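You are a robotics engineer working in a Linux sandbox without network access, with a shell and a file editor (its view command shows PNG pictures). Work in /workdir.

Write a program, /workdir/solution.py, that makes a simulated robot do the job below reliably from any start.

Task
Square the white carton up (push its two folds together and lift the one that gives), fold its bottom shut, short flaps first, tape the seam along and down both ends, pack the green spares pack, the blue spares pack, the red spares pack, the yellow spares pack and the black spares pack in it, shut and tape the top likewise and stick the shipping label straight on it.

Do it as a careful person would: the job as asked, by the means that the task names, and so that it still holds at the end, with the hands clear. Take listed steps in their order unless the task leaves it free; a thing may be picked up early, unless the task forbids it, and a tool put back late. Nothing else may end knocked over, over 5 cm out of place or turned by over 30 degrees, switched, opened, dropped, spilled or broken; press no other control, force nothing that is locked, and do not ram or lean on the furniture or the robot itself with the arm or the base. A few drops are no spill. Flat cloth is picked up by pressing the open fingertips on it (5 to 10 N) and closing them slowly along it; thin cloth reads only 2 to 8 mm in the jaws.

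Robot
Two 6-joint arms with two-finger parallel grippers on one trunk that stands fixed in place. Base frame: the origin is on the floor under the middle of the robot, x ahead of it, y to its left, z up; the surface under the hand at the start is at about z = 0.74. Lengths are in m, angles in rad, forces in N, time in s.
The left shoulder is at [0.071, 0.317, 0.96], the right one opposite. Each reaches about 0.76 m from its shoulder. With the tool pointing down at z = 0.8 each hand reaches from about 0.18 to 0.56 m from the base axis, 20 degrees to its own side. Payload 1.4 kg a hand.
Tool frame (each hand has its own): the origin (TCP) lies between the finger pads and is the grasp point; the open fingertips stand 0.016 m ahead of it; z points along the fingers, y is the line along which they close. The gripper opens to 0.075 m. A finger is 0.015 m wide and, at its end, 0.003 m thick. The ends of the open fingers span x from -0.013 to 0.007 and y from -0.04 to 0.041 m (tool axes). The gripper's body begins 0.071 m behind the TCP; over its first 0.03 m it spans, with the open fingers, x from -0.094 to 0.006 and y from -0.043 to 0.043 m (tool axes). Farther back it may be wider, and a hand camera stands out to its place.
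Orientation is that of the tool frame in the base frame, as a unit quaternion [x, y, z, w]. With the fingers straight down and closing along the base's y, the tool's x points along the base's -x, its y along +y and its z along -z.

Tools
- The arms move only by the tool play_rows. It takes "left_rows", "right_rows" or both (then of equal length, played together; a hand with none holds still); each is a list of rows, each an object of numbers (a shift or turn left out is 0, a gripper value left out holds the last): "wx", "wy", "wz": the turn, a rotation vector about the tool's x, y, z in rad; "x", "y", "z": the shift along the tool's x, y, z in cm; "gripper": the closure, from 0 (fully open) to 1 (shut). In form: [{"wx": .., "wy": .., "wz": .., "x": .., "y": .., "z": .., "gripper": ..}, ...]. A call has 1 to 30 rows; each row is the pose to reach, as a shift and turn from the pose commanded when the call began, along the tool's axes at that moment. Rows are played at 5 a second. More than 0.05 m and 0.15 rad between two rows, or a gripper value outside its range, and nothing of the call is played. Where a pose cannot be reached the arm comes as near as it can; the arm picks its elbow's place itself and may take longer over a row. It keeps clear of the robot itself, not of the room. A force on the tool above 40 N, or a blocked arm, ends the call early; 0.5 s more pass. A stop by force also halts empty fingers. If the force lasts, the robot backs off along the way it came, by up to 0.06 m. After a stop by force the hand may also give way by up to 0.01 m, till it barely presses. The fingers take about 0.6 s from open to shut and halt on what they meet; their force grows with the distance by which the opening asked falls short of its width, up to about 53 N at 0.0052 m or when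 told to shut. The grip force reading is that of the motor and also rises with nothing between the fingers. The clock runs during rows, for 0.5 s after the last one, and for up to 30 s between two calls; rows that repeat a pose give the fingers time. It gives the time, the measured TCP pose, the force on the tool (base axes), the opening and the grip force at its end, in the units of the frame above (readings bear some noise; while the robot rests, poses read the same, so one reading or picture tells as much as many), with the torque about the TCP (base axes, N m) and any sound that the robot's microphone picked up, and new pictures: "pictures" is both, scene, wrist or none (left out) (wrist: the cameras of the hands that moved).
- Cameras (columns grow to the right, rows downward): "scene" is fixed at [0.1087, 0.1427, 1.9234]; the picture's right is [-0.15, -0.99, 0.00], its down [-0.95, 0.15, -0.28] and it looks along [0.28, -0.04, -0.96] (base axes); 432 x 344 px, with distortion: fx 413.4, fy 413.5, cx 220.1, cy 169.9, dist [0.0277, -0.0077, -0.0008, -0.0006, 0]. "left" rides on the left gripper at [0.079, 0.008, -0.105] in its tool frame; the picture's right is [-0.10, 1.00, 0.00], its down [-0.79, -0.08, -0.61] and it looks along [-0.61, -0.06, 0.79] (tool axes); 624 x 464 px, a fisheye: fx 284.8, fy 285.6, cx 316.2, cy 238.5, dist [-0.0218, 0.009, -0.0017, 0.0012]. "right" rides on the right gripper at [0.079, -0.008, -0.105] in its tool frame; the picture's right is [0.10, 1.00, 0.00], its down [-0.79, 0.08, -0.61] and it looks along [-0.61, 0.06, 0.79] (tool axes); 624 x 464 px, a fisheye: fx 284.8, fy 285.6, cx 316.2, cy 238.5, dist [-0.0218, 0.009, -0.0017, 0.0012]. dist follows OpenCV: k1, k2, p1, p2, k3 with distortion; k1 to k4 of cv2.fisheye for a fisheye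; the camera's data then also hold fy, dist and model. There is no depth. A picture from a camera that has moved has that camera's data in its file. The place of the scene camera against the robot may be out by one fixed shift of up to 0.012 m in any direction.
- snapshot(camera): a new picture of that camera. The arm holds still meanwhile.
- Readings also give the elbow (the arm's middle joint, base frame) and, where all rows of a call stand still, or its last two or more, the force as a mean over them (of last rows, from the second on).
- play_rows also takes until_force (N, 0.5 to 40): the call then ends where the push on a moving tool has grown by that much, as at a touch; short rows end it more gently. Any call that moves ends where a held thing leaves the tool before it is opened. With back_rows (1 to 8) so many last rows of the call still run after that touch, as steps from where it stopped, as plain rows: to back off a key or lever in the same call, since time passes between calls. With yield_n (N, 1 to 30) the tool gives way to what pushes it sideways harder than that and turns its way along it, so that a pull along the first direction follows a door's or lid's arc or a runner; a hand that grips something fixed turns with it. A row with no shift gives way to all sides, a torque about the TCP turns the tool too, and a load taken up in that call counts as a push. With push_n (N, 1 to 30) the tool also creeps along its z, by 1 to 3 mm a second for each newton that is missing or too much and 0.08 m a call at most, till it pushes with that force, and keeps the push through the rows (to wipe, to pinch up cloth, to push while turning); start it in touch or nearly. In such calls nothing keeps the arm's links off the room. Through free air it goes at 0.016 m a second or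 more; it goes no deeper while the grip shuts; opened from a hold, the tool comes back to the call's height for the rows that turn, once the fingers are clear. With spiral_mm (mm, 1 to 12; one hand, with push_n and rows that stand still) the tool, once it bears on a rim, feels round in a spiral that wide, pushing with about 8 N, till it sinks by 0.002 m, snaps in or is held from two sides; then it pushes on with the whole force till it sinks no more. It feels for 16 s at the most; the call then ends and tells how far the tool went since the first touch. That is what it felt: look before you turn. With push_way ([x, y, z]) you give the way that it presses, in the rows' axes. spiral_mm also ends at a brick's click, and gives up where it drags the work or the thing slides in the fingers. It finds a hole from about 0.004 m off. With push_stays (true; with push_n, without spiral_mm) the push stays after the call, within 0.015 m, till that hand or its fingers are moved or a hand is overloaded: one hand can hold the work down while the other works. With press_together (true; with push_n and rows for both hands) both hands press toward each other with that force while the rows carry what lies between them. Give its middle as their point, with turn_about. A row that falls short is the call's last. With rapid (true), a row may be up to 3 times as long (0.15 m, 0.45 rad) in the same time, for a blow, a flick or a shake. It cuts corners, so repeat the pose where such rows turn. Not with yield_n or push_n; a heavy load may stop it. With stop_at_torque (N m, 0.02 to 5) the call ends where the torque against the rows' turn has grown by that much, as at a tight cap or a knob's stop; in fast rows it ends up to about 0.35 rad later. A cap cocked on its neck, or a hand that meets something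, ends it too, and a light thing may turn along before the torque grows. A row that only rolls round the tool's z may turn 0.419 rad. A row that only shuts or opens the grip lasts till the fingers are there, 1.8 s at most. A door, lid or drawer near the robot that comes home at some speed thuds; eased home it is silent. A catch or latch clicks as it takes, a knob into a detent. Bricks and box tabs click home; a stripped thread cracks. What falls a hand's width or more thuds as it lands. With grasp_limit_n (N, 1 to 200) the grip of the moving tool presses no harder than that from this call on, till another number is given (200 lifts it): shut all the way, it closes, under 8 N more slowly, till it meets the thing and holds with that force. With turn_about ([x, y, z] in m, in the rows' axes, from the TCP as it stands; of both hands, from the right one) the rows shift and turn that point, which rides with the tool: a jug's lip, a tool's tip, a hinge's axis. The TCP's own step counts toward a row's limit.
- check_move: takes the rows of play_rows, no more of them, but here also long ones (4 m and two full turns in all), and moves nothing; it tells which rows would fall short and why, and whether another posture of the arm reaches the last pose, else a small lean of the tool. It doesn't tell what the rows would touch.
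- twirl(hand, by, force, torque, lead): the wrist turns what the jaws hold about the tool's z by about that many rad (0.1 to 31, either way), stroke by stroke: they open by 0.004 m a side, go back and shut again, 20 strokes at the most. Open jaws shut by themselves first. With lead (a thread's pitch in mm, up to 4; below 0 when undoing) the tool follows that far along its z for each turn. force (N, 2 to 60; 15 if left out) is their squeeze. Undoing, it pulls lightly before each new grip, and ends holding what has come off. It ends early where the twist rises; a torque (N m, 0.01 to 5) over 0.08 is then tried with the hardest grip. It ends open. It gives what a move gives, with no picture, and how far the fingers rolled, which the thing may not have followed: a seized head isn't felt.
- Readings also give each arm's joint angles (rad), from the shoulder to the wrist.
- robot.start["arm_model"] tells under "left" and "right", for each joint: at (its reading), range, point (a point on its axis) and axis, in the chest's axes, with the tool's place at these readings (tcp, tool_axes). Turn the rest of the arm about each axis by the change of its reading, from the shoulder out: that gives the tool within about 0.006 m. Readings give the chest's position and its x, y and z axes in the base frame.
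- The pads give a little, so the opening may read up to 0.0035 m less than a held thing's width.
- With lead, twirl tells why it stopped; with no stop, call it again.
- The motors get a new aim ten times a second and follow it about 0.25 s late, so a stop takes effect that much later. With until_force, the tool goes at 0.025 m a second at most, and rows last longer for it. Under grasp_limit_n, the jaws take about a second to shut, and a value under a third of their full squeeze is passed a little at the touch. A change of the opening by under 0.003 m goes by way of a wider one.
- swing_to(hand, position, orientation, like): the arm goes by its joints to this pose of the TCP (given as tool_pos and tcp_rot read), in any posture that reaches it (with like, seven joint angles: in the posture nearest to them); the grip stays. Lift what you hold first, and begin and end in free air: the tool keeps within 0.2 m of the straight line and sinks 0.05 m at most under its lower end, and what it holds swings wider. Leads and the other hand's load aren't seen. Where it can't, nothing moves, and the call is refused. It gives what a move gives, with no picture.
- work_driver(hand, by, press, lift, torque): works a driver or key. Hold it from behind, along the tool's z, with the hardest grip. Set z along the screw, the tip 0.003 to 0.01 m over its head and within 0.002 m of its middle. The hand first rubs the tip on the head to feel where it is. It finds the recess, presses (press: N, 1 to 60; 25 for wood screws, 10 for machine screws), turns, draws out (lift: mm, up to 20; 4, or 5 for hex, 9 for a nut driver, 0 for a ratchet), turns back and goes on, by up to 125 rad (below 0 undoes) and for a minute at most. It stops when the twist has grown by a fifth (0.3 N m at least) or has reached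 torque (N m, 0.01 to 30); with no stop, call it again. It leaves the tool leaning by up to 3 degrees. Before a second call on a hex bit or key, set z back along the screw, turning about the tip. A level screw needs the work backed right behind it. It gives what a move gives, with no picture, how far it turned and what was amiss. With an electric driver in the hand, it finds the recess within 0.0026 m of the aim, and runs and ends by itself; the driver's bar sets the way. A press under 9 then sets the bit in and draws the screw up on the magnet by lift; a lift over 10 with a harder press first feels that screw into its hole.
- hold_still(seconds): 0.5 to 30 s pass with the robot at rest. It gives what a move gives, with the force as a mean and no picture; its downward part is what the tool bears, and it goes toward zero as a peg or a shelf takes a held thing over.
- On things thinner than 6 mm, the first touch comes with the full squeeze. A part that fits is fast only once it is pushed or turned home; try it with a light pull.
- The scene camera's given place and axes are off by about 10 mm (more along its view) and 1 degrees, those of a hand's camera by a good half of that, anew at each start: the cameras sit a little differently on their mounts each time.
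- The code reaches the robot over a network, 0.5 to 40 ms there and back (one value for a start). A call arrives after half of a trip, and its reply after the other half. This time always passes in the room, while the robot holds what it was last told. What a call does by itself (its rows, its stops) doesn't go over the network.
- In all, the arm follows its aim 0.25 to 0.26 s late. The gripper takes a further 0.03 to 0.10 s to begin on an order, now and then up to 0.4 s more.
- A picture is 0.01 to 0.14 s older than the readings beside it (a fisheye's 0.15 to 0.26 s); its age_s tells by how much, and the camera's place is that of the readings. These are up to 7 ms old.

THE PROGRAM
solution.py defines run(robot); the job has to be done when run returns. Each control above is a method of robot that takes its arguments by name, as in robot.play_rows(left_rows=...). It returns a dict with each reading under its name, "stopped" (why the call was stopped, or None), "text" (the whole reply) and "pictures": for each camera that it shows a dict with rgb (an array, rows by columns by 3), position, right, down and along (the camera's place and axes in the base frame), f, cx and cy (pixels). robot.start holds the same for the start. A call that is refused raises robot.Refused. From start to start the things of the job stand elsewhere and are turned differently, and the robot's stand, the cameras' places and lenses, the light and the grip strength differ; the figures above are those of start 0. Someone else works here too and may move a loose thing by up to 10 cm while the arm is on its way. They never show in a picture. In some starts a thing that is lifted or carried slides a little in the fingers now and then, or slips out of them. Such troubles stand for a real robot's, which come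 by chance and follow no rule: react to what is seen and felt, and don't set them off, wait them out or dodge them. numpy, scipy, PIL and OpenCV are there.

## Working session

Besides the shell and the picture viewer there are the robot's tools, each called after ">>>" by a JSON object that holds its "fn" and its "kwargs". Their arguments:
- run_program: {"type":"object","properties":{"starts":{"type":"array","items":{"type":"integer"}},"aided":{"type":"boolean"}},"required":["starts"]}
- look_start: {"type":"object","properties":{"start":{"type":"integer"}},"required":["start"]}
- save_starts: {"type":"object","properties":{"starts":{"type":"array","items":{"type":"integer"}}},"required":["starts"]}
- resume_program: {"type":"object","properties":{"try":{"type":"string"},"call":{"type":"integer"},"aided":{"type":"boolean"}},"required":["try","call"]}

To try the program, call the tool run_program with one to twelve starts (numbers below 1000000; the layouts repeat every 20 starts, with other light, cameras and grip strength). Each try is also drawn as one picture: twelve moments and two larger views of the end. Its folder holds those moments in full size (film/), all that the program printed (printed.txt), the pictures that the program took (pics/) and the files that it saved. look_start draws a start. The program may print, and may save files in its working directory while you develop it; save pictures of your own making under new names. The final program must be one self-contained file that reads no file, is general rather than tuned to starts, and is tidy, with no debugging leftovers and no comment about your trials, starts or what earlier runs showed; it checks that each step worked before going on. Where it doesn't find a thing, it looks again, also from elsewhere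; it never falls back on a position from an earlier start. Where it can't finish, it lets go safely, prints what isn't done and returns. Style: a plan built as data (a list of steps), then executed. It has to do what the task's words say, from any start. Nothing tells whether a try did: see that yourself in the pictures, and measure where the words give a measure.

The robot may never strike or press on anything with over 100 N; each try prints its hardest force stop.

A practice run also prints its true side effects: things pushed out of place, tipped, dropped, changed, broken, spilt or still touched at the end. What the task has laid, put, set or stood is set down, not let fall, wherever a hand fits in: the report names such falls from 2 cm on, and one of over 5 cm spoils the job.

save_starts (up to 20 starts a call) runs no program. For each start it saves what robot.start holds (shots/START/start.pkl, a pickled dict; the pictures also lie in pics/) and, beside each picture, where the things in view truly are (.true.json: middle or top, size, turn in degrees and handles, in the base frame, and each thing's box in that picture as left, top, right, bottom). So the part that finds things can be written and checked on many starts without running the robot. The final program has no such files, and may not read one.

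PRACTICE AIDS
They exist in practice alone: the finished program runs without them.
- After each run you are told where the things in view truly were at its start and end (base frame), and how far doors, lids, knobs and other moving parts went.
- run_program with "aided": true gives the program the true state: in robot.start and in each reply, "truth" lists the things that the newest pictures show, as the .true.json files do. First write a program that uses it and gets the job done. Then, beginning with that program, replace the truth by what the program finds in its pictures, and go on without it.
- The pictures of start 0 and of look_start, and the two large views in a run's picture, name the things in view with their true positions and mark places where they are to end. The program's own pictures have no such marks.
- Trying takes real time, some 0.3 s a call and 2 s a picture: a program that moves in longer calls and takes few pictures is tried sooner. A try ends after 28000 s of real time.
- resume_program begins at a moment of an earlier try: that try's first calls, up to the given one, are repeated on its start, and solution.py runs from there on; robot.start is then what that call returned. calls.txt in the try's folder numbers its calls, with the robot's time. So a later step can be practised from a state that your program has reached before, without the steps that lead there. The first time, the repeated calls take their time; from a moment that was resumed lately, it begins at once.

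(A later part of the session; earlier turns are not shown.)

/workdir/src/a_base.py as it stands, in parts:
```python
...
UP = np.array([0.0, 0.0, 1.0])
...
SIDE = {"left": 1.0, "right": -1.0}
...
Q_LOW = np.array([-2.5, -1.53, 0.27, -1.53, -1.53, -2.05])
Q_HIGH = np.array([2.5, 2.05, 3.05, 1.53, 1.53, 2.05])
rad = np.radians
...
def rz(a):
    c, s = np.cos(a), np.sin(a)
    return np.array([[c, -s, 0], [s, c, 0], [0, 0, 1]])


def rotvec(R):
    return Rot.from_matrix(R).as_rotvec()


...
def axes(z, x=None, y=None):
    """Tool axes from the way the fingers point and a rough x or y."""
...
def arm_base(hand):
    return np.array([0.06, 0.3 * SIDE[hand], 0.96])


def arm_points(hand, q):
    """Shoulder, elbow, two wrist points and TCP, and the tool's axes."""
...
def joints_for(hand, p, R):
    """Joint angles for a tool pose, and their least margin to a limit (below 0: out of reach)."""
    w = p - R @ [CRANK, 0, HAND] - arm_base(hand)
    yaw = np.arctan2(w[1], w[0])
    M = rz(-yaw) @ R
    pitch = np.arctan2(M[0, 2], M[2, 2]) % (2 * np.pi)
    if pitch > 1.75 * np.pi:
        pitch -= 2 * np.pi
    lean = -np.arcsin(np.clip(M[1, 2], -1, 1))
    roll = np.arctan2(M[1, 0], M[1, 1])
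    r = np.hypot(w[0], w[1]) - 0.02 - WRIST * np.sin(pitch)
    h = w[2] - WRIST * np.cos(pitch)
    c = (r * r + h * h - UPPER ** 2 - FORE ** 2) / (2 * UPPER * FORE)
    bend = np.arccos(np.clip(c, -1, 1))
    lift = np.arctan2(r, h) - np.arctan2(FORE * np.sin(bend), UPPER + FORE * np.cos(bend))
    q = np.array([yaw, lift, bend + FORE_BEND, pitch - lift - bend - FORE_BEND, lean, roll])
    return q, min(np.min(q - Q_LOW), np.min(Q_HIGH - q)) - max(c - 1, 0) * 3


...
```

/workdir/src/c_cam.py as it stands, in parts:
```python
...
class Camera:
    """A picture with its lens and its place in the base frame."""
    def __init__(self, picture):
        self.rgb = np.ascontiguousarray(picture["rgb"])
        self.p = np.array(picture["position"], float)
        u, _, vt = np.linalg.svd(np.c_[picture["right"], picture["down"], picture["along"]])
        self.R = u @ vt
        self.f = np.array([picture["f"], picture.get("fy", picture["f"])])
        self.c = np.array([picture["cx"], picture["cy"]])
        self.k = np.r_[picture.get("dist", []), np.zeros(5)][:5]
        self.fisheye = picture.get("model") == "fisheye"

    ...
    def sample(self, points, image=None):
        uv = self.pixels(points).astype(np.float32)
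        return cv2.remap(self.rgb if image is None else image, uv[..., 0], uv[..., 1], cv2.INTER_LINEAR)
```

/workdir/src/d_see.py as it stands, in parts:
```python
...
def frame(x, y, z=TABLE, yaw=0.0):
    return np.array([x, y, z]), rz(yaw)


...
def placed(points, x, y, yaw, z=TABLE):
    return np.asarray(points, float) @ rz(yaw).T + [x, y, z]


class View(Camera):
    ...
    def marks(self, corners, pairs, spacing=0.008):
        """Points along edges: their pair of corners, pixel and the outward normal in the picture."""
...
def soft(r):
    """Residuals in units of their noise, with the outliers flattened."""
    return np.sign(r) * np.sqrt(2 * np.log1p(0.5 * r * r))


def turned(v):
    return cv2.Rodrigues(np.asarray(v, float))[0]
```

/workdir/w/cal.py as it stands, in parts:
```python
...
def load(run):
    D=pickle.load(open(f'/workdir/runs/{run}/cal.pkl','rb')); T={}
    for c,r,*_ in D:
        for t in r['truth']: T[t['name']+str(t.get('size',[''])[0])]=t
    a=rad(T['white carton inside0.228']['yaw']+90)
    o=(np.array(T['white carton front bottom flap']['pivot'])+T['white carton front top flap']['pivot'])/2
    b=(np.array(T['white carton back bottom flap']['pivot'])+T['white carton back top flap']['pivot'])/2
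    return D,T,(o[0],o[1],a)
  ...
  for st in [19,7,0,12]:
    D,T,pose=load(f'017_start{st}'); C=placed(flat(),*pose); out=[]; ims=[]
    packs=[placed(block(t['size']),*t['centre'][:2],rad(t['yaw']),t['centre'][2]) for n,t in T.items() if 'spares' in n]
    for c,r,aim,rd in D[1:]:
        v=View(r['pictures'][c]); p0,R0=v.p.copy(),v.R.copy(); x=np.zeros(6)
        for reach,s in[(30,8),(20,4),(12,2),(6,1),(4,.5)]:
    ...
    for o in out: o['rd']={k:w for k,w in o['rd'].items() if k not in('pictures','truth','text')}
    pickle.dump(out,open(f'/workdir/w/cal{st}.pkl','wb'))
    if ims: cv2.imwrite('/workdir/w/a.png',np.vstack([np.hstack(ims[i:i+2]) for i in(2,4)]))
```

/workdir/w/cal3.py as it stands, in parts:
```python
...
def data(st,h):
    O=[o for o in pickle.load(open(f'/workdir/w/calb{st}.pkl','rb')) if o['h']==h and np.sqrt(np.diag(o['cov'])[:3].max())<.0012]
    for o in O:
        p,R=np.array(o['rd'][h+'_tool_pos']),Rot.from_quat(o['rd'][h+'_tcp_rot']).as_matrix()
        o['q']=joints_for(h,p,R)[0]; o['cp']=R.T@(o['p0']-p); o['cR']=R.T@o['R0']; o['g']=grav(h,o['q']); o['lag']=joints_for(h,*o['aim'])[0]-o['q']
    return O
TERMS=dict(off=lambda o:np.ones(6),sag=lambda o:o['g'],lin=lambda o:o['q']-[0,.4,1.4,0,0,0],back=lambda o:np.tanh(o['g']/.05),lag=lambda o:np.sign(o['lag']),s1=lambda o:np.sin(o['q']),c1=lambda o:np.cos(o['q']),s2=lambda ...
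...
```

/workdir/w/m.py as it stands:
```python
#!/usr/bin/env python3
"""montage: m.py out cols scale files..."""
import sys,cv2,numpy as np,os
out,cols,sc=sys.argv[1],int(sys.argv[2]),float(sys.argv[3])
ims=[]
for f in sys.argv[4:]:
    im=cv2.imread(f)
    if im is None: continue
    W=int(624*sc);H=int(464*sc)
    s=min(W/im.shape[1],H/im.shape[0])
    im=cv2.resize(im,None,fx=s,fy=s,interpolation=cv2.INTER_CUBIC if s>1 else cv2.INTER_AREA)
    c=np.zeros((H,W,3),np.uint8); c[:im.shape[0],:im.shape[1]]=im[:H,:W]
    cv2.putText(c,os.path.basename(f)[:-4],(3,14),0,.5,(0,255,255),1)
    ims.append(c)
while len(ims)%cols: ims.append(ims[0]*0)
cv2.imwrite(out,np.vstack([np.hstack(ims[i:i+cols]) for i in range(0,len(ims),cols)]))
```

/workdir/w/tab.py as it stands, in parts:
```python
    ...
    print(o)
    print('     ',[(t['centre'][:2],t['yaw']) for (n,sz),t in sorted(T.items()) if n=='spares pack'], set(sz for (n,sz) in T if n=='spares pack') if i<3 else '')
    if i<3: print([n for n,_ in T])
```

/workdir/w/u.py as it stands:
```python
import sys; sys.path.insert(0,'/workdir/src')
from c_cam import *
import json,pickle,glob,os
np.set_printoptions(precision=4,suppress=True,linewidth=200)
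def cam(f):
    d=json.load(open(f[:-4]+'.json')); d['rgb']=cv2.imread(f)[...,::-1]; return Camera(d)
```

```bash
cd /workdir; cat > w/cal4.py <<'E'
from cal3 import *
np.set_printoptions(precision=1)
def cols(h,o):
    q=o['q']; P,R=arm_points(h,q); t=rz(q[0]); c=(o['p0']+o['p'])/2
    fr=[np.eye(3),t,t@ry(q[1]),t@ry(q[1]+q[2]-FORE_BEND),t@ry(q[1]+q[2]+q[3]),t@ry(q[1]+q[2]+q[3])@rx(q[4]),R]
    org=[arm_base(h),arm_base(h),P[0],P[1],P[2],P[3],P[3]]; axi=[None,2,1,1,1,0,2]
    tr=lambda a:np.r_[a,0,0,0]; ro=lambda a,b:np.r_[np.cross(a,c-b),a]; C={}
    for k in range(7):
        for i in range(3):
            C[f't{k}'+'xyz'[i]]=tr(fr[k][:,i]); C[f'r{k}'+'xyz'[i]]=ro(fr[k][:,i],org[k] if k<6 else c)
        if k:
            J=ro(fr[k][:,axi[k]],org[k])
            for n,f in TERMS.items(): C[f'{n}{k}']=J*f(o)[k-1]
    return C
S=[]
for st in[19,7,0,12]:
  for h in SIDE:
    O=data(st,h); W=[]
    for o in O:
        T=np.eye(6); T[3:,3:]=o['R']; cov=T@o['cov']@T.T*9+np.diag([.0005**2]*3+[.001**2]*3); W.append(np.linalg.inv(np.linalg.cholesky(cov)))
    S.append((st,h,[{k:w@v for k,v in cols(h,o).items()} for o,w in zip(O,W)],np.array([w@np.r_[o['p']-o['p0'],rotvec(o['R']@o['R0'].T)] for o,w in zip(O,W)]),W))
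def fit(s,names):
    A=np.array([[c[n] for n in names] for c in s[2]]).transpose(0,2,1); y=s[3]; w=np.ones(len(y))
    for it in range(6):
        a=(A*w[:,None,None]).reshape(-1,len(names)); x=np.linalg.solve(a.T@a+np.eye(len(names))*100,a.T@(y*w[:,None]).ravel()); r=A@x-y; e=(r**2).mean(1); w=1/np.sqrt(1+e/2)
    return x,np.median(e)*y.size/(y.size-len(names)),r
names=[f'off{k}' for k in range(1,7)]+[a+b for a in('t6','r6') for b in 'xyz']
for it in range(9):
    sc={n:[fit(s,names+[n])[1] for s in S] for n in S[0][2][0] if n not in names}; o=sorted(sc,key=lambda n:np.mean(np.log(sc[n])))
    print([(n,round(float(np.exp(np.mean(np.log(sc[n])))),2)) for n in o[:5]],np.array(sc[o[0]])); names.append(o[0])
print(names)
for s in S: print(s[0],s[1][0],fit(s,names[:18])[0]*1000)
E
cd w; time python3 cal4.py
```

```text
[('t0x', 3.61), ('t1x', 5.33), ('lin2', 6.48), ('s12', 6.57), ('t4x', 6.62)] [7.1 4.1 4.8 3.5 2.2 2.7 2.7 3.8]
[('t1y', 3.09), ('t2y', 3.09), ('t3y', 3.09), ('t4y', 3.09), ('r4x', 3.1)] [4.4 4.1 2.7 3.7 1.9 2.9 2.7 3.1]
[('t0z', 2.75), ('t1z', 2.75), ('t2z', 2.76), ('r1y', 2.8), ('r1x', 2.81)] [3.4 6.  2.7 2.9 2.2 2.3 2.5 1.6]
[('t3z', 2.37), ('t1x', 2.38), ('r3x', 2.47), ('sag2', 2.52), ('t2z', 2.54)] [3.5 5.2 2.7 2.  1.1 2.3 2.5 1.5]
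[('t2z', 2.17), ('s15', 2.2), ('r1x', 2.22), ('lin5', 2.24), ('r2x', 2.24)] [3.1 2.8 2.8 2.1 1.2 2.4 2.5 1.4]
[('lin5', 2.09), ('s15', 2.09), ('c14', 2.12), ('c25', 2.14), ('lag6', 2.15)] [3.2 3.1 2.7 2.1 1.1 1.5 2.6 1.5]
[('r0y', 1.82), ('s16', 2.0), ('lag5', 2.02), ('lin4', 2.02), ('t1x', 2.03)] [2.7 2.8 2.5 2.1 0.7 1.7 1.5 1.6]
[('s26', 1.67), ('c16', 1.68), ('r3z', 1.7), ('lin4', 1.72), ('lag6', 1.76)] [2.2 1.3 2.5 2.1 0.8 1.6 2.  1.6]
[('c14', 1.59), ('lin4', 1.61), ('lag1', 1.62), ('r3x', 1.63), ('c24', 1.65)] [1.4 1.6 1.9 2.1 0.9 1.7 1.8 1.6]
['off1', 'off2', 'off3', 'off4', 'off5', 'off6', 't6x', 't6y', 't6z', 'r6x', 'r6y', 'r6z', 't0x', 't1y', 't0z', 't3z', 't2z', 'lin5', 'r0y', 's26', 'c14']
19 l [ -6.4  -3.3   5.4  82.3 -37.1 -18.6   7.7   7.  -15.4   0.4  -5.5  26.   25.8  -5.9  -3.3  -2.5  -3.7   5.2]
19 r [ -4.4   3.7 -22.8  98.8  -6.5  11.4 -15.1   2.5  12.5   1.4   0.4 -18.7  20.    3.5 -11.6  -5.8  -6.5   1. ]
7 l [ -2.3   1.6   7.7  48.2 -23.5  79.    2.5   4.7  -1.1  -4.5  -3.4  34.3  12.6  -6.9   0.3  -0.2  -0.1  -8.2]
7 r [ -3.3 -10.7   3.8 -31.6 -15.8 -12.6   3.5  10.6 -12.9  -2.5  -6.1  50.8  -0.5  -1.6  -6.6  -5.8  -0.4  -2.9]
0 l [  0.   -1.1  10.  -11.3  -4.8  17.6   1.8   2.2  -0.4   7.6   5.1  11.3   4.9  -3.1   0.1  -5.2  -0.9  -1.6]
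0 r [  1.4  -5.3   8.8  91.6 -15.6  46.7  -1.3 -11.4   1.4   2.    4.9 -76.   23.3  -2.5  -5.    0.3  -0.1  -5.7]
12 l [  3.2   2.1  -2.2  85.5   2.6 -27.4  -4.8   3.7  -4.6  -6.7  -6.2  55.1  22.8  -0.8  -4.2  -1.5  -0.3   2.2]
12 r [ -4.3 -13.8   0.5 -82.8 -15.6 -41.6  -3.8  12.5  -2.6  19.4   3.2  71.1 -17.7  -1.7  -7.6  -2.7  -4.8   3.7]
real	0m2.458s
user	0m2.413s
sys	0m0.117s
```

```bash
cd /workdir; python3 - <<'E'
s=open('src/a_base.py').read()
s=s.replace('''def rotvec(R):''','''def turned(v):
    return cv2.Rodrigues(np.asarray(v, float))[0]


def rotvec(R):''')
s+='''

def joint_torques(hand, q, point, force):
    """What a force at a point of the tool (tool axes) amounts to at the joints."""
    P, R = arm_points(hand, q)
    across = rz(q[0])[:, 1]
    lines = [UP, across, across, across, R @ rz(-q[5])[:, 0], R[:, 2]]
    moments = np.cross(P[4] + R @ point - [arm_base(hand), P[0], P[1], P[2], P[3], P[3]], force)
    return np.einsum("ij,ij->i", lines, moments)


DOWN = axes(-UP, [-1, 0, 0])
TIP = np.array([0.0, 0.0, 0.016])
'''
open('src/a_base.py','w').write(s)
s=open('src/d_see.py').read()
s=s[:s.index('\n\ndef turned')]
open('src/d_see.py','w').write(s)
E
cat > src/b_rig.py <<'E'
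from a_base import *

STIFFNESS = np.array([80.0, 80.0, 80.0, 10.0, 10.0, 10.0])
STICTION = rad([0.08, 0.2, 0.2, 0.45, 0.55, 0.45])


class Trouble(Exception):
    """A step did not come out as it should."""


class Goal:
    """A tool pose, given by where a point of the tool is to be, with the push it gives there and the closure."""

    def __init__(self, spot, R, point=(0, 0, 0), push=(0, 0, 0), grip=None):
        self.spot, self.R, self.grip = np.array(spot, float), R, grip
        self.point, self.push = np.array(point, float), np.array(push, float)
        self.p = self.spot - R @ self.point

    def but(self, shift=(0, 0, 0), **changes):
        return Goal(**{"spot": self.spot + shift, "R": self.R, "point": self.point, "push": self.push, **changes})

    def toward(self, other, share):
        mix = lambda a, b: a + share * (b - a)
        return Goal(mix(self.p + self.R @ other.point, other.spot), self.R @ turned(share * rotvec(self.R.T @ other.R)),
                    other.point, mix(self.push, other.push), other.grip)


class Arm:
    """One arm: how its readings are off, what it carries and what it was last told."""

    def __init__(self, hand, reply):
        self.hand, self.side = hand, SIDE[hand]
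        self.errors = np.zeros(15)
        self.load = None
        self.trim = np.zeros(6)
        self.drag = np.zeros(6)
        self.read(reply)
        self.told = self.reading
        self.aim = self.q
        self.goal = Goal(*self.pose())
        camera, (p, R) = reply["pictures"][hand], self.reading
        self.eye = R.T @ (camera["position"] - p), R.T @ axes(camera["along"], camera["right"])

    def read(self, reply):
        self.reading = np.array(reply[self.hand + "_tool_pos"]), Rot.from_quat(reply[self.hand + "_tcp_rot"]).as_matrix()
        self.q = joints_for(self.hand, *self.reading)[0]
        self.width = reply[self.hand + "_gripper_width"]

    def pose(self, q=None, errors=None):
        """Where the tool truly is at these motor angles."""
        errors = self.errors if errors is None else errors
        P, R = arm_points(self.hand, (self.q if q is None else q) + errors[:6])
        return P[4] + errors[6:9], R

    def camera(self, q, errors=None):
        errors = self.errors if errors is None else errors
        p, R = self.pose(q, errors)
        return p + R @ (self.eye[0] + errors[9:12]), R @ self.eye[1] @ turned(errors[12:])

    def where(self, point=TIP):
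        p, R = self.pose()
        return p + R @ point

    def motors(self, goal):
        """Motor angles for a goal, and their least margin to a limit."""
        q, spare = joints_for(self.hand, goal.p - self.errors[6:9], goal.R)
        q = q - self.errors[:6]
        return q, min(np.min(q - Q_LOW), np.min(Q_HIGH - q)) + min(spare, 0)

    def margin(self, goal):
        return self.motors(goal)[1]

    def order(self, goal):
        """The pose to ask for, so that the soft joints come to rest at the goal."""
        q, margin = self.motors(goal)
        if margin < -0.06:
            raise Trouble(f"the {self.hand} hand does not reach {goal.spot.round(3)}")
        torque = joint_torques(self.hand, q + self.errors[:6], goal.point, goal.push)
        if self.load:
            torque = torque + joint_torques(self.hand, q + self.errors[:6], self.load[1], UP * self.load[0])
        self.drag = np.clip(self.drag + 3 * (q - self.aim), -STICTION, STICTION)
        self.aim = q
        P, R = arm_points(self.hand, np.clip(q + torque / STIFFNESS + self.drag + self.trim, Q_LOW - 0.01, Q_HIGH + 0.01))
        return P[4], R


class Rig:
    """Both arms, moved by goals in the base frame."""

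    def __init__(self, robot):
        self.robot = robot
        self.left, self.right = self.arms = [Arm(hand, robot.start) for hand in SIDE]

    def note(self, reply):
        self.last = reply
        for arm in self.arms:
            arm.read(reply)

    def between(self, arm, a, b, share, by_joints):
        goal = a.toward(b, share)
        if by_joints and share < 1:
            qa, qb = arm.motors(a)[0], arm.motors(b)[0]
            p, R = arm.pose(qa + share * (qb - qa))
            goal = Goal(p + R @ goal.point, R, goal.point, goal.push, goal.grip)
        return goal

    def move(self, goals, speed=0.15, spin=0.65, by_joints=False, rest=0, **options):
        """Take each arm through its goals, all arms in step."""
        goals = {arm: [arm.goal] + (g if isinstance(g, list) else [g]) for arm, g in goals.items()}
        paths = {arm: [] for arm in goals}
        for k in range(1, max(map(len, goals.values()))):
            legs = {arm: (g[min(k - 1, len(g) - 1)], g[min(k, len(g) - 1)]) for arm, g in goals.items()}
            seconds = 0.2
            for arm, leg in legs.items():
                probe = [self.between(arm, *leg, share, by_joints) for share in np.linspace(0, 1, 7 if by_joints else 2)]
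                for a, b in zip(probe, probe[1:]):
                    seconds = max(seconds, (len(probe) - 1) * max(np.linalg.norm(b.p - a.p) / speed, np.linalg.norm(rotvec(a.R.T @ b.R)) / spin))
            n = int(np.ceil(5 * seconds - 1e-6))
            for arm, leg in legs.items():
                paths[arm] += [self.between(arm, *leg, (i + 1) / n, by_joints) for i in range(n)]
        self.play({arm: path + path[-1:] * rest for arm, path in paths.items()}, **options)

    def play(self, paths, **options):
        steps, before = [], {arm: Goal(*arm.told) for arm in paths}
        for goals in zip(*paths.values()):
            now = {arm: Goal(*arm.order(goal), grip=goal.grip) for arm, goal in zip(paths, goals)}
            n = int(1 + max(max(np.linalg.norm(now[arm].p - before[arm].p) / 0.049,
                                np.linalg.norm(rotvec(before[arm].R.T @ now[arm].R)) / 0.147) for arm in paths))
            steps += [{arm: before[arm].toward(now[arm], (i + 1) / n) for arm in paths} for i in range(n)]
            before = now
        while steps:
            rows = {arm.hand + "_rows": [] for arm in paths}
            count = 0
            for step in steps[:30]:
                turns = {arm: rotvec(arm.told[1].T @ step[arm].R) for arm in paths}
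                if max(map(np.linalg.norm, turns.values())) > 2.6:
                    break
                count += 1
                for arm, goal in step.items():
                    values = [*(100 * arm.told[1].T @ (goal.p - arm.told[0])), *turns[arm]] + [goal.grip] * (goal.grip is not None)
                    rows[arm.hand + "_rows"].append(dict(zip(("x", "y", "z", "wx", "wy", "wz", "gripper"), map(float, values))))
            self.note(self.robot.play_rows(**rows, **options))
            if self.last["stopped"]:
                for arm in paths:
                    arm.told, arm.aim, arm.goal = arm.reading, arm.q, Goal(*arm.pose())
                raise Trouble("the move was stopped: " + self.last["stopped"])
            for arm, goal in steps[count - 1].items():
                arm.told = goal.p, goal.R
            steps = steps[count:]
        for arm, path in paths.items():
            arm.goal = path[-1].but()

    def grip(self, closure, *arms, **options):
        self.play({arm: [arm.goal.but(grip=closure)] for arm in arms}, **options)
E
python3 - <<'E'
s=open('/workdir/src/a_base.py').read()
s=s.replace('''    """Joint angles for a tool pose, and their least margin to a limit (below 0: out of reach)."""''','''    """Joint angles for a tool pose, and a measure of the reach to spare (below 0: too far)."""''')
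s=s.replace("    return q, min(np.min(q - Q_LOW), np.min(Q_HIGH - q)) - max(c - 1, 0) * 3","    return q, 3 * (1 - c)")
open('/workdir/src/a_base.py','w').write(s)
E
cat > src/dev.py <<'E'
from b_rig import *
import time,pickle,glob,os,traceback,copy
np.set_printoptions(precision=3,suppress=True,linewidth=200)
class Spy:
    """wraps robot: logs and keeps truth"""
    def __init__(s,robot):
        s.r=robot; s.start=robot.start; s.Refused=robot.Refused; s.T={}; s.n=0; s.log=[]; s.upd(robot.start); s.t0=time.time()
    def upd(s,r):
        for t in r.get('truth',[]):
            n=t['name'].replace('white carton ','')
            if n=='spares pack': n={0.09:'green',0.085:'blue',0.075:'red',0.062:'yellow',0.06:'black'}.get(max(t['size']),n)
            t['n']=s.n; s.T[n]=t
    def __getattr__(s,name):
        if name.startswith('__'): raise AttributeError(name)
        def f(**kw):
            r=getattr(s.r,name)(**kw); s.n+=1; s.upd(r)
            s.log.append((s.n,name,kw,{k:v for k,v in r.items() if k not in('pictures',)}))
            for k in r:
                if 'sound' in k or 'heard' in k or 'short' in k: print(f'  #{s.n}',k,r[k])
            return r
        return f
    def ang(s,only=''):
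        o=''
        for n,t in sorted(s.T.items()):
            if 'now' in t and t['n']==s.n and (only in n or 'wall' in n): o+=' '+''.join(w[0] for w in n.split())+f"={t['now']:.0f}"
        return o
    def show(s,*names):
        for n in names:
            t=s.T.get(n)
            if t: print('   ',n,{k:v for k,v in t.items() if k in('centre','top','yaw','tilt','pivot','axis','now')},'' if t['n']==s.n else 'STALE')
def st(g,tag='',arms=None):
    for a in arms or g.arms:
        G=a.goal; print(f'#{g.robot.n} t={g.last["clock"]} {tag} {a.hand[0]}',a.where(G.point),'err',((a.where(G.point)-G.spot)*1000).round(1),np.degrees(rotvec(a.pose()[1]@G.R.T)).round(1),'F',g.last[a.hand+'_contact_force'],'w',a.width,'m %.2f'%a.margin(G))
def tip(spot,R,**k): return Goal(spot,R,TIP,**k)
def session(fn):
    """decorator: builds spy and rig, restores the arms on resume, saves logs"""
    def run(robot):
        S=Spy(robot); marks=[]
        key=lambda r:np.r_[r['clock']*.002,r['left_tool_pos'],r['right_tool_pos'],r['left_gripper_width'],r['right_gripper_width']]
        if robot.start.get('clock',0)>0:
            best=(9,None)
            for f in sorted(glob.glob('/workdir/runs/*/arms.pkl'))[-60:]:
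                for k,*a in pickle.load(open(f,'rb')):
                    d=np.abs(k-key(robot.start)).max()
                    if d<=best[0]: best=(d,a)
            if best[0]>.003: print('NO AIM',best[0])
            g=Rig.__new__(Rig); g.robot=S; g.arms,S.n,T=best[1]; S.T={**T,**S.T}; g.left,g.right=g.arms; g.note(robot.start)
        else:
            g=Rig(S); g.last=robot.start
            for k,e in pickle.load(open('/workdir/w/errors.pkl','rb')):
                if np.abs(k-robot.start['pictures']['scene']['position']).max()<1e-4:
                    for a in g.arms: a.errors=e[a.hand]; a.goal=Goal(*a.pose())
        def w(*a,_f=g.play,**k):
            try: _f(*a,**k)
            finally: marks.append((key(g.last),copy.deepcopy(g.arms),S.n,dict(S.T)))
        g.play=w; g.snap=lambda *c:[S.snapshot(camera=x) for x in c]
        try: fn(S,g)
        except Exception: print(traceback.format_exc()[-700:])
        finally:
            pickle.dump(marks,open('arms.pkl','wb')); pickle.dump(S.log,open('log.pkl','wb')); print('real',round(time.time()-S.t0))
    return run
E
cat > w/cal5.py <<'E'
from cal3 import *
from b_rig import *
np.set_printoptions(precision=1); out=[]
SG=np.r_[.006,.006,.008,.08,.025,.03,[.02]*3,[.008]*3,[.01]*3]
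for st in[19,7,0,12]:
    s=pickle.load(open(f'/workdir/shots/{st}/start.pkl','rb')); e={}
    for h in SIDE:
        a=Arm(h,s); O=data(st,h)
        def f(x):
            r=[]
            for o in O:
                p,R=a.camera(o['q'],x); r.append(np.linalg.solve(np.linalg.cholesky(o['cov']*9+np.diag([.001**2]*3+[.002**2]*3)),np.r_[p-o['p'],rotvec(o['R'].T@R)]))
            return np.ravel(r)
        x=least_squares(lambda x:np.r_[f(x),x/SG],np.zeros(15),loss='soft_l1').x; x=least_squares(lambda x:np.r_[soft(f(x)),x/SG],x).x; e[h]=x
        q=joints_for(h,arm_base(h)+[.3,0,-.15],DOWN)[0]
        print(st,h[0],x*1000,'ref err',(a.pose(q,x)[0]-a.pose(q)[0])*1000)
    out.append((s['pictures']['scene']['position'],e))
pickle.dump(out,open('/workdir/w/errors.pkl','wb'))
E
cd w; python3 cal5.py
```

```text
19 l [ -2.3  -4.   -7.6  95.1 -34.   10.   20.6  -6.3  -9.    6.6   3.7 -13.7  -2.7   2.    2.2] ref err [ 1.5 -0.9 -1.5]
19 r [ -1.9  -0.5   1.2  76.8  -2.6  -2.2  16.4   3.9 -10.8 -12.3   5.3  15.1  -2.3   0.9  -0.7] ref err [-2.2  3.8 -6.8]
7 l [  0.3   2.5  -2.3  55.4 -29.  104.4  12.7  -9.8  -5.9   3.8   3.8  -4.4  -3.9  -3.   11.5] ref err [ 0.2 -0.4 -3.2]
7 r [ -1.9  -7.4   4.1 -35.9 -14.   39.4  -6.8  -5.5  -1.3   2.9   5.6  -7.2  -6.7  -1.2   3.2] ref err [ 1.4 -2.  -1.3]
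0 l [ 3.8  0.   3.4 -3.7 -4.  30.9 -0.  -4.9  0.4  2.3  2.6  1.4  4.9 -8.5 -2.9] ref err [-0.5 -1.7 -0.3]
0 r [  2.8   1.8   0.7  88.8  -7.4 -25.6  19.6  -4.4  -5.6  -2.8  -3.8   4.2   5.3   3.   -0.3] ref err [-2.1 -3.5 -1.3]
12 l [ 4.3 -0.1  1.5 82.9  3.1 26.6 19.4 -1.1 -4.4 -5.6 -2.  -3.5 -5.4  4.2  7.4] ref err [-0.9  0.8 -0.1]
12 r [ -5.7  -8.    6.2 -94.  -14.5  26.4 -23.1  -3.1  -6.7  -4.2   3.3   2.9   2.6 -15.7  -9.2] ref err [-1.5 -1.3 -8.4]
```

```bash
cd /workdir/w; cat > t.py <<'E'
from cal import *
ims=[]
for st in [7,0]:
    D,T,pose=load(f'017_start{st}'); G=[t for n,t in T.items() if 'gun' in n][0]; print(G)
    O=pickle.load(open(f'cal{st}.pkl','rb')); c=np.array(G['centre']); L=[]
    for o,(h,r,*_) in zip(O,D[1:]):
        if h=='right' and o['e']<.6 and o['n']>150:
            v=Camera(r['pictures'][h]); v.p,v.R=o['p'],o['R']; L.append((np.linalg.norm((v.p-c)[:2])/(v.p-c)[2],v))
    L.sort(key=lambda a:a[0])
    for d,v in L[:2]:
        X,Y=np.meshgrid(np.arange(-.17,.17,.0005),np.arange(.09,-.09,-.0005))
        im=v.sample(placed(np.dstack([X,Y,X*0]),c[0],c[1],0,.793))[...,::-1].copy(); im=(255*(im/255.)**.6).astype(np.uint8)
        for x in np.arange(-.16,.17,.02):
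            for y in np.arange(-.08,.09,.02): cv2.circle(im,(round((x+.17)*2000),round((.09-y)*2000)),2 if abs(y)<.001 or abs(x)<.001 else 1,(255,0,0),-1)
        cv2.putText(im,str((v.p-c).round(3)),(3,14),0,.5,(0,255,255)); ims.append(im)
cv2.imwrite('a.png',np.vstack([np.hstack(ims[:2]),np.hstack(ims[2:])]))
E
python3 t.py
```

```text
{'name': 'red tape gun', 'centre': [0.513, -0.256, 0.769], 'size': [0.307, 0.125, 0.058], 'yaw': 2.0, 'tilt': 0, 'foot_top_z': [0.74, 0.798], 'handles': [[0.421, -0.277, 0.769]], 'n': 75}
{'name': 'red tape gun', 'centre': [0.463, -0.256, 0.769], 'size': [0.307, 0.125, 0.058], 'yaw': 2.0, 'tilt': 0, 'foot_top_z': [0.74, 0.798], 'handles': [[0.371, -0.277, 0.769]], 'n': 75}
```

View /workdir/w/a.png

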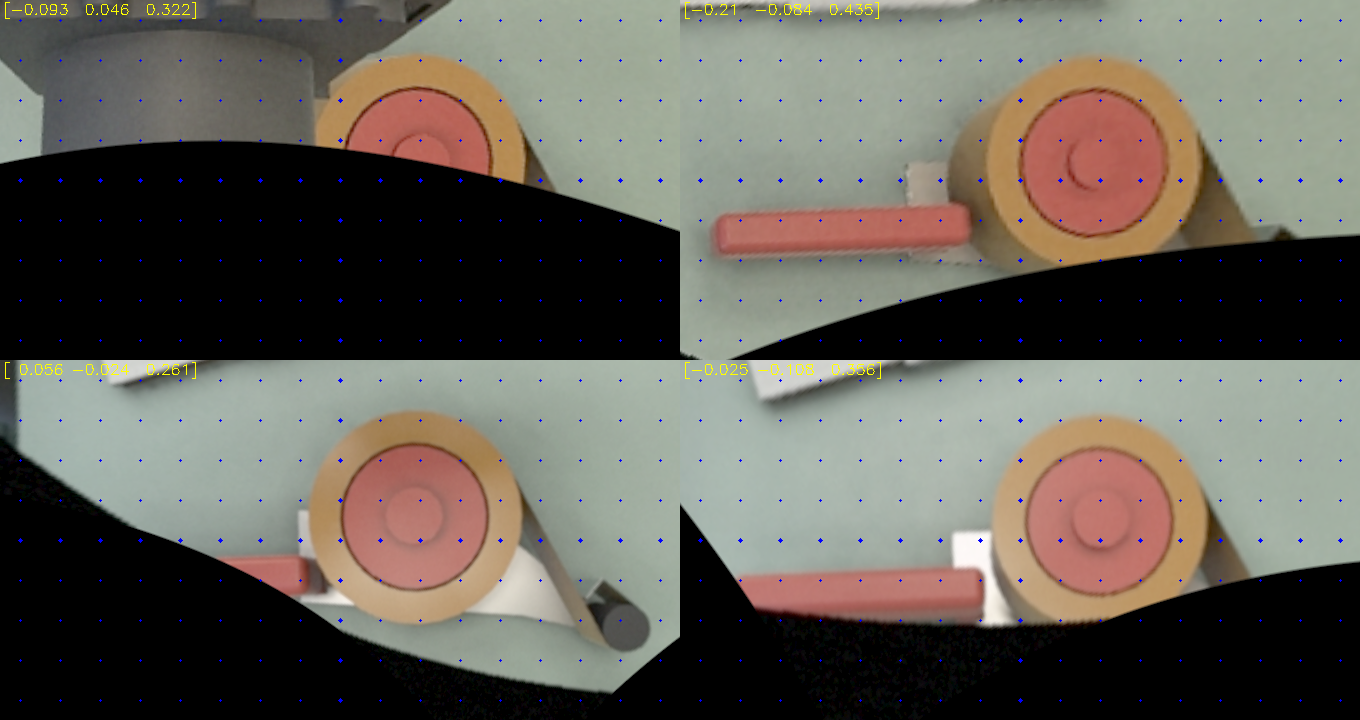

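```bash
cd /workdir; cat > solution.py <<'E'
import sys; sys.path.insert(0,'/workdir/src')
from dev import *
@session
def run(S,g):
    L,R=g.arms
    g.move({R:Goal([.33,-.27,.93],DOWN),L:Goal([.3,.42,.95],DOWN)},by_joints=True,speed=.22)
    h=Goal([0.371+.03,-0.277+.001,0.769],rz(rad(2))@DOWN)
    g.move({R:h.but(UP*.06)}); g.move({R:h},speed=.08); st(g,'at handle',[R]); g.grip(1,R)
    R.load=(4.5,np.array([-.085,0,0])); g.move({R:h.but(UP*.08)},rest=2); st(g,'lifted',[R])
    a=rad(-75); h=Goal([0.30,-0.27,0.769],rz(a)@DOWN)
    g.move({R:h.but(UP*.08)}); g.move({R:h},speed=.06); R.load=None; g.grip(0,R); g.move({R:h.but(UP*.08)})
    h=Goal(h.spot+rz(a)[:,0]*.015,rz(a+np.pi)@DOWN)
    g.move({R:h.but(UP*.08)},by_joints=True); g.snap('scene','right'); S.show('red tape gun'); g.move({R:h},speed=.08); g.grip(1,R)
    R.load=(4.5,np.array([.07,0,0])); g.move({R:h.but(UP*.15)},rest=2); st(g,'lifted',[R])
    ROL=np.array([0.187,0.03,0.0])
    def gun(y,z,gam,f=(0,0,0)):
        u=np.array([0,np.sin(rad(gam)),-np.cos(rad(gam))])
        return Goal([0.44,y,z],axes([1,0,0],u),ROL,f)
    g.move({R:[gun(-.2,.9,0),gun(-0.08,0.80,-20)]},by_joints=True,rest=2); st(g,'hover',[R])
    RL=axes([0,-.5,-1],[-.2,1,0])
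    g.move({L:tip([0.40,0.2,0.79],RL)},by_joints=True); g.move({L:tip([0.40,0.2,0.748],RL,push=[0,0,-8])},speed=.04); st(g,'hold',[L])
    def rep(t): 
        g.snap('left'); T=S.T.get('red tape gun',{}); print(T.get('centre'),T.get('tilt'),[k for k in S.T if 'tape' in k],end=' '); st(g,t,[R])
    rep(''); z=.752+.012
    g.move({R:gun(-.08,z,-20)},speed=.04); rep('touch')
    g.move({R:gun(-.08,z,-20,[0,0,-8])},rest=2); rep('press')
    for y in [-.05,-.01,.03]:
        g.move({R:gun(y,z,-20,[0,0,-8])},speed=.04); rep(y)
    g.snap('scene')
    g.move({R:gun(.06,z+.03,-20)},speed=.04); rep('air'); g.snap('scene'); print(g.last['text'][-300:])
E
```

```text
(no output)
```

>>> {"fn": "run_program", "kwargs": {"starts": [0], "aided": true}}

```text
start 0: the program ran to its end; ended at 37 s after 20 calls; force stops 1, the hardest at 42 N; side effects: ship carton left top is still touched; ship gun is still touched; picture: runs/018_start0/film.png
truly, at the start (base frame, m): white carton middle [0.366, 0.153, 0.742], turned -73.0 degrees; spares pack middle [0.649, 0.178, 0.76], turned 89.0 degrees; white carton inside top [0.323, 0.14, 0.828], turned -73.0 degrees; spares pack middle [0.455, 0.547, 0.756], turned 20.0 degrees; spares pack middle [0.442, 0.365, 0.753], turned -110.0 degrees; spares pack middle [0.551, 0.447, 0.755], turned -124.0 degrees; spares pack middle [0.594, 0.312, 0.752], turned -43.0 degrees; shipping label middle [0.622, -0.415, 0.815], turned -126.0 degrees; white carton back bottom flap middle [0.324, -0.037, 0.752], turned to 0.0 degrees (shut 90.0, open 0.0); white carton back wall middle [0.414, -0.01, 0.752], turned to 178.0 degrees (shut 90.0, open 0.0); white carton front bottom flap middle [0.276, 0.126, 0.742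], turned to 0.0 degrees (shut 90.0, open 0.0); white carton left bottom flap middle [0.269, 0.161, 0.749], turned to 0.0 degrees (shut 90.0, open 0.0); white carton back top flap middle [0.504, 0.017, 0.752], turned to 0.0 degrees (shut 90.0, open 0.0); white carton left wall middle [0.356, 0.187, 0.749], turned to 2.0 degrees (shut 90.0, open 0.0); white carton front top flap middle [0.456, 0.18, 0.742], turned to 0.0 degrees (shut 90.0, open 0.0); red tape gun middle [0.463, -0.256, 0.769], turned 2.0 degrees
truly, at the end (base frame, m): white carton middle [0.366, 0.153, 0.742], turned -73.0 degrees; spares pack middle [0.649, 0.178, 0.76], turned 89.0 degrees; white carton inside top [0.323, 0.14, 0.829], turned -73.0 degrees; spares pack middle [0.455, 0.547, 0.756], turned 20.0 degrees; spares pack middle [0.442, 0.365, 0.753], turned -110.0 degrees; spares pack middle [0.551, 0.447, 0.755], turned -124.0 degrees; spares pack middle [0.594, 0.312, 0.752], turned -43.0 degrees; shipping label middle [0.622, -0.415, 0.815], turned -126.0 degrees; white carton left wall middle [0.356, 0.187, 0.749], turned to 2.0 degrees (shut 90.0, open 0.0); white carton left top flap middle [0.442, 0.212, 0.748], turned to 0.3 degrees (shut 90.0, open 0.0); red tape gun middle [0.447, -0.07, 0.962], turned -84.0 degrees; white carton front top flap middle [0.456, 0.18, 0.742], turned to 0.0 degrees (shut 90.0, open 0.0); white carton left bottom flap middle [0.269, 0.161, 0.749], turned to 0.0 degrees (shut 90.0, open 0.0); white carton front bottom flap middle [0.276, 0.126, 0.742], turned to 0.0 degrees (shut 90.0, open 0.0); white carton back wall middle [0.414, -0.01, 0.752], turned to 178.0 degrees (shut 90.0, open 0.0); white carton back top flap middle [0.504, 0.017,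 0.752], turned to 0.0 degrees (shut 90.0, open 0.0)
truly, parts that move: white carton back bottom flap turns from 90 (shut) to 0 (open) degrees: 0 at the start, 0 to 0 on the way, 0 at the end; white carton back wall turns from 90 (shut) to 0 (open) degrees: 178 at the start, 178 to 178 on the way, 178 at the end; white carton front bottom flap turns from 90 (shut) to 0 (open) degrees: 0 at the start, 0 to 0 on the way, 0 at the end; white carton left bottom flap turns from 90 (shut) to 0 (open) degrees: 0 at the start, 0 to 0 on the way, 0 at the end; white carton back top flap turns from 90 (shut) to 0 (open) degrees: 0 at the start, 0 to 0 on the way, 0 at the end; white carton left wall turns from 90 (shut) to 0 (open) degrees: 2 at the start, 2 to 2 on the way, 2 at the end; white carton front top flap turns from 90 (shut) to 0 (open) degrees: 0 at the start, 0 to 0 on the way, 0 at the end; white carton left top flap turns from 90 (shut) to 0 (open) degrees: 0 at the start, 0 to 0.3 on the way, 0.3 at the end
#3 t=4.7 at handle r [ 0.399 -0.278  0.771] err [-2.  -2.5  2.3] [-0.5  0.2 -0.1] F [0.0, 0.6, 1.2] w 0.075 m 0.98
#5 t=7.3 lifted r [ 0.409 -0.277  0.858] err [ 7.6 -1.3  8.6] [-0.5 -1.7  0. ] F [0.8, 0.0, -7.1] w 0.0218 m 0.71
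    red tape gun {'centre': [0.336, -0.323, 0.769], 'yaw': -75.0, 'tilt': 0} 
#16 t=25.0 lifted r [ 0.305 -0.288  0.925] err [ 1.2 -3.5  6.4] [-0.7 -0.9  0.7] F [0.2, -0.3, -6.4] w 0.0218 m 0.51
#18 t=32.2 hover r [ 0.446 -0.069  0.812] err [ 6.1 11.1 12. ] [ 2.6 -1.5 -0.3] F [-1.2, -3.0, -3.1] w 0.0218 m 0.39
               ~~~~~~^^^^^^^^^^^^^^^^^^^^^^^^^^^^^^^^^^^^^^^^^^^^^^^^^^^^^^
  File "/workdir/src/b_rig.py", line 121, in move
    self.play({arm: path + path[-1:] * rest for arm, path in paths.items()}, **options)
    ~~~~~~~~~^^^^^^^^^^^^^^^^^^^^^^^^^^^^^^^^^^^^^^^^^^^^^^^^^^^^^^^^^^^^^^^^^^^^^^^^^^
  File "/workdir/src/dev.py", line 54, in w
    try: _f(*a,**k)
         ~~^^^^^^^^
  File "/workdir/src/b_rig.py", line 146, in play
    raise Trouble("the move was stopped: " + self.last["stopped"])
b_rig.Trouble: the move was stopped: stopped in row 6 (left hand): the force on the tool passed its limit at 42 N (the readings are from after the stop); the commanded pose is now the measured one

real 34
```

```bash
cd /workdir; python3 - <<'E'
s=open('solution.py').read()
a=s.index("    g.move({R:Goal([.33"); b=s.index("    ROL=")
s=s[:a]+"    R.load=(2.9,np.array([.07,0,0]))\n"+s[b:]
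s=s.replace("g.move({R:[gun(-.2,.9,0),gun(-0.08,0.80,-20)]},by_joints=True,rest=2)","g.move({R:[gun(-0.08,0.80,-20)]},rest=2)")
s=s.replace("[-.2,1,0]","[0,1,0]").replace("0.748],RL,push=[0,0,-8]","0.756],RL,push=[0,0,-8]")
open('solution.py','w').write(s)
E
sed -i "s/print(traceback.format_exc()\[-700:\])/print([f'{f.name}:{f.lineno}' for f in traceback.extract_tb(sys.exc_info()[2])],repr(sys.exc_info()[1])[:200])/; s/^import time,/import sys,time,/" src/dev.py
```

```text
(no output)
```

>>> {"fn": "resume_program", "kwargs": {"try": "018_start0", "call": 18, "aided": true}}

```text
start 0: the program ran to its end; ended at 47 s after 18 calls; force stops 0; side effects: ship carton left top is still touched; ship gun is still touched; picture: runs/019_start0/film.png
truly, at the start (base frame, m): white carton middle [0.366, 0.153, 0.742], turned -73.0 degrees; spares pack middle [0.649, 0.178, 0.76], turned 89.0 degrees; white carton inside top [0.323, 0.14, 0.828], turned -73.0 degrees; spares pack middle [0.455, 0.547, 0.756], turned 20.0 degrees; spares pack middle [0.442, 0.365, 0.753], turned -110.0 degrees; spares pack middle [0.551, 0.447, 0.755], turned -124.0 degrees; spares pack middle [0.594, 0.312, 0.752], turned -43.0 degrees; shipping label middle [0.622, -0.415, 0.815], turned -126.0 degrees; white carton back bottom flap middle [0.324, -0.037, 0.752], turned to 0.0 degrees (shut 90.0, open 0.0); white carton back wall middle [0.414, -0.01, 0.752], turned to 178.0 degrees (shut 90.0, open 0.0); white carton front bottom flap middle [0.276, 0.126, 0.742], turned to 0.0 degrees (shut 90.0, open 0.0); white carton left bottom flap middle [0.269, 0.161, 0.749], turned to 0.0 degrees (shut 90.0, open 0.0); white carton back top flap middle [0.504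, 0.017, 0.752], turned to 0.0 degrees (shut 90.0, open 0.0); white carton left wall middle [0.356, 0.187, 0.749], turned to 2.0 degrees (shut 90.0, open 0.0); white carton front top flap middle [0.456, 0.18, 0.742], turned to 0.0 degrees (shut 90.0, open 0.0); red tape gun middle [0.463, -0.256, 0.769], turned 2.0 degrees
truly, at the end (base frame, m): white carton middle [0.366, 0.153, 0.742], turned -73.0 degrees; spares pack middle [0.649, 0.178, 0.76], turned 89.0 degrees; spares pack middle [0.455, 0.547, 0.756], turned 20.0 degrees; spares pack middle [0.442, 0.365, 0.753], turned -110.0 degrees; spares pack middle [0.551, 0.447, 0.755], turned -124.0 degrees; spares pack middle [0.594, 0.312, 0.752], turned -43.0 degrees; shipping label middle [0.622, -0.415, 0.815], turned -126.0 degrees; white carton left wall middle [0.356, 0.186, 0.748], turned to 2.0 degrees (shut 90.0, open 0.0); white carton left top flap middle [0.442, 0.212, 0.748], turned to 0.2 degrees (shut 90.0, open 0.0); red tape gun middle [0.447, 0.067, 0.948], turned -85.0 degrees; white carton front top flap middle [0.456, 0.18, 0.742], turned to 0.1 degrees (shut 90.0, open 0.0); white carton left bottom flap middle [0.27, 0.161, 0.749], turned to 0.0 degrees (shut 90.0, open 0.0); white carton front bottom flap middle [0.276, 0.126, 0.742], turned to 0.0 degrees (shut 90.0, open 0.0); white carton back wall middle [0.414, -0.01, 0.752], turned to 178.0 degrees (shut 90.0, open 0.0); white carton back top flap middle [0.504, 0.017, 0.751], turned to 0.0 degrees (shut 90.0, open 0.0); white carton back bottom flap middle [0.324, -0.037, 0.752], turned to 0.0 degrees (shut 90.0, open 0.0)
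truly, parts that move: white carton back bottom flap turns from 90 (shut) to 0 (open) degrees: 0 at the start, 0 to 0 on the way, 0 at the end; white carton back wall turns from 90 (shut) to 0 (open) degrees: 178 at the start, 178 to 178 on the way, 178 at the end; white carton front bottom flap turns from 90 (shut) to 0 (open) degrees: 0 at the start, 0 to 0 on the way, 0 at the end; white carton left bottom flap turns from 90 (shut) to 0 (open) degrees: 0 at the start, 0 to 0 on the way, 0 at the end; white carton back top flap turns from 90 (shut) to 0 (open) degrees: 0 at the start, 0 to 0 on the way, 0 at the end; white carton left wall turns from 90 (shut) to 0 (open) degrees: 2 at the start, 2 to 2 on the way, 2 at the end; white carton front top flap turns from 90 (shut) to 0 (open) degrees: 0 at the start, 0 to 0.1 on the way, 0.1 at the end; white carton left top flap turns from 90 (shut) to 0 (open) degrees: 0 at the start, 0 to 0.3 on the way, 0.2 at the end
#19 t=33.3 hover r [ 0.445 -0.071  0.807] err [4.8 9.1 7.4] [ 2.1 -1.1 -0.5] F [-0.9, -1.5, -2.7] w 0.0218 m 0.39
#21 t=38.0 hold l [0.383 0.204 0.749] err [-17.4   3.8  -7.5] [ 0.9  3.  -0.4] F [-5.3, 4.0, 26.8] w 0.0744 m 0.68
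[0.447, -0.071, 0.96] 92 ['red tape gun'] #22 t=38.0  r [ 0.445 -0.071  0.807] err [4.5 8.8 6.9] [ 2.1 -1.1 -0.5] F [-1.0, -1.1, -3.1] w 0.0218 m 0.39
[0.444, -0.075, 0.92] 91 ['red tape gun'] #24 t=39.5 touch r [ 0.438 -0.079  0.768] err [-1.6  0.9  3.6] [ 0.5  0.  -0.5] F [-0.2, -0.1, -1.5] w 0.0218 m 0.23
[0.444, -0.079, 0.915] 92 ['red tape gun'] #26 t=40.7 press r [ 0.438 -0.084  0.758] err [-2.1 -3.9 -6. ] [-0.1 -0.2 -0.4] F [-1.0, 0.2, 11.2] w 0.0218 m 0.23
[0.445, -0.057, 0.915] 91 ['red tape gun'] #28 t=42.0 -0.05 r [ 0.435 -0.07   0.759] err [ -5.  -20.3  -5.5] [-4.1  0.6 -0.5] F [0.5, -2.6, 10.6] w 0.0218 m 0.28
[0.447, -0.019, 0.914] 91 ['red tape gun'] #30 t=43.5 -0.01 r [ 0.436 -0.035  0.759] err [ -3.6 -25.2  -5.2] [-5.4  0.8 -0.7] F [-0.3, -3.8, 11.9] w 0.0218 m 0.35
[0.448, 0.02, 0.914] 91 ['red tape gun'] #32 t=45.1 0.03 r [0.436 0.003 0.759] err [ -3.8 -26.8  -4.6] [-5.8  1.  -0.8] F [-0.6, -3.5, 11.5] w 0.0218 m 0.42
[0.447, 0.067, 0.948] 92 ['red tape gun'] #35 t=46.8 air r [0.44  0.065 0.799] err [0.2 5.  4.8] [ 0.9 -0.3 -0.1] F [0.2, -0.5, -6.9] w 0.0218 m 0.39
: 53.2
right_joint angles: [1.134, 0.635, 0.0, 1.77, -0.942, 2.717, -0.321]
right_elbow: [0.1351, -0.1401, 1.1719]
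right joints allow a turn about the tool's z of: [2.269, -0.873]
chest position: [-0.0005, -0.0002, 0.9599]
chest axes: [[1.0, 0.0, 0.0005], [0.0, 1.0, 0.0001], [-0.0005, -0.0001, 1.0]]
real 21
```

```bash
cd /workdir/w; ls ../runs/019_start0/pics/*.png | tr '\n' ' '; P=../runs/019_start0/pics; python3 m.py a.png 2 1 $(ls $P/*.png | tail -4)
```

```text
../runs/019_start0/pics/029_left.png ../runs/019_start0/pics/031_left.png ../runs/019_start0/pics/033_left.png ../runs/019_start0/pics/035_left.png ../runs/019_start0/pics/038_left.png ../runs/019_start0/pics/040_left.png ../runs/019_start0/pics/041_scene.png ../runs/019_start0/pics/043_left.png ../runs/019_start0/pics/044_scene.png 
```

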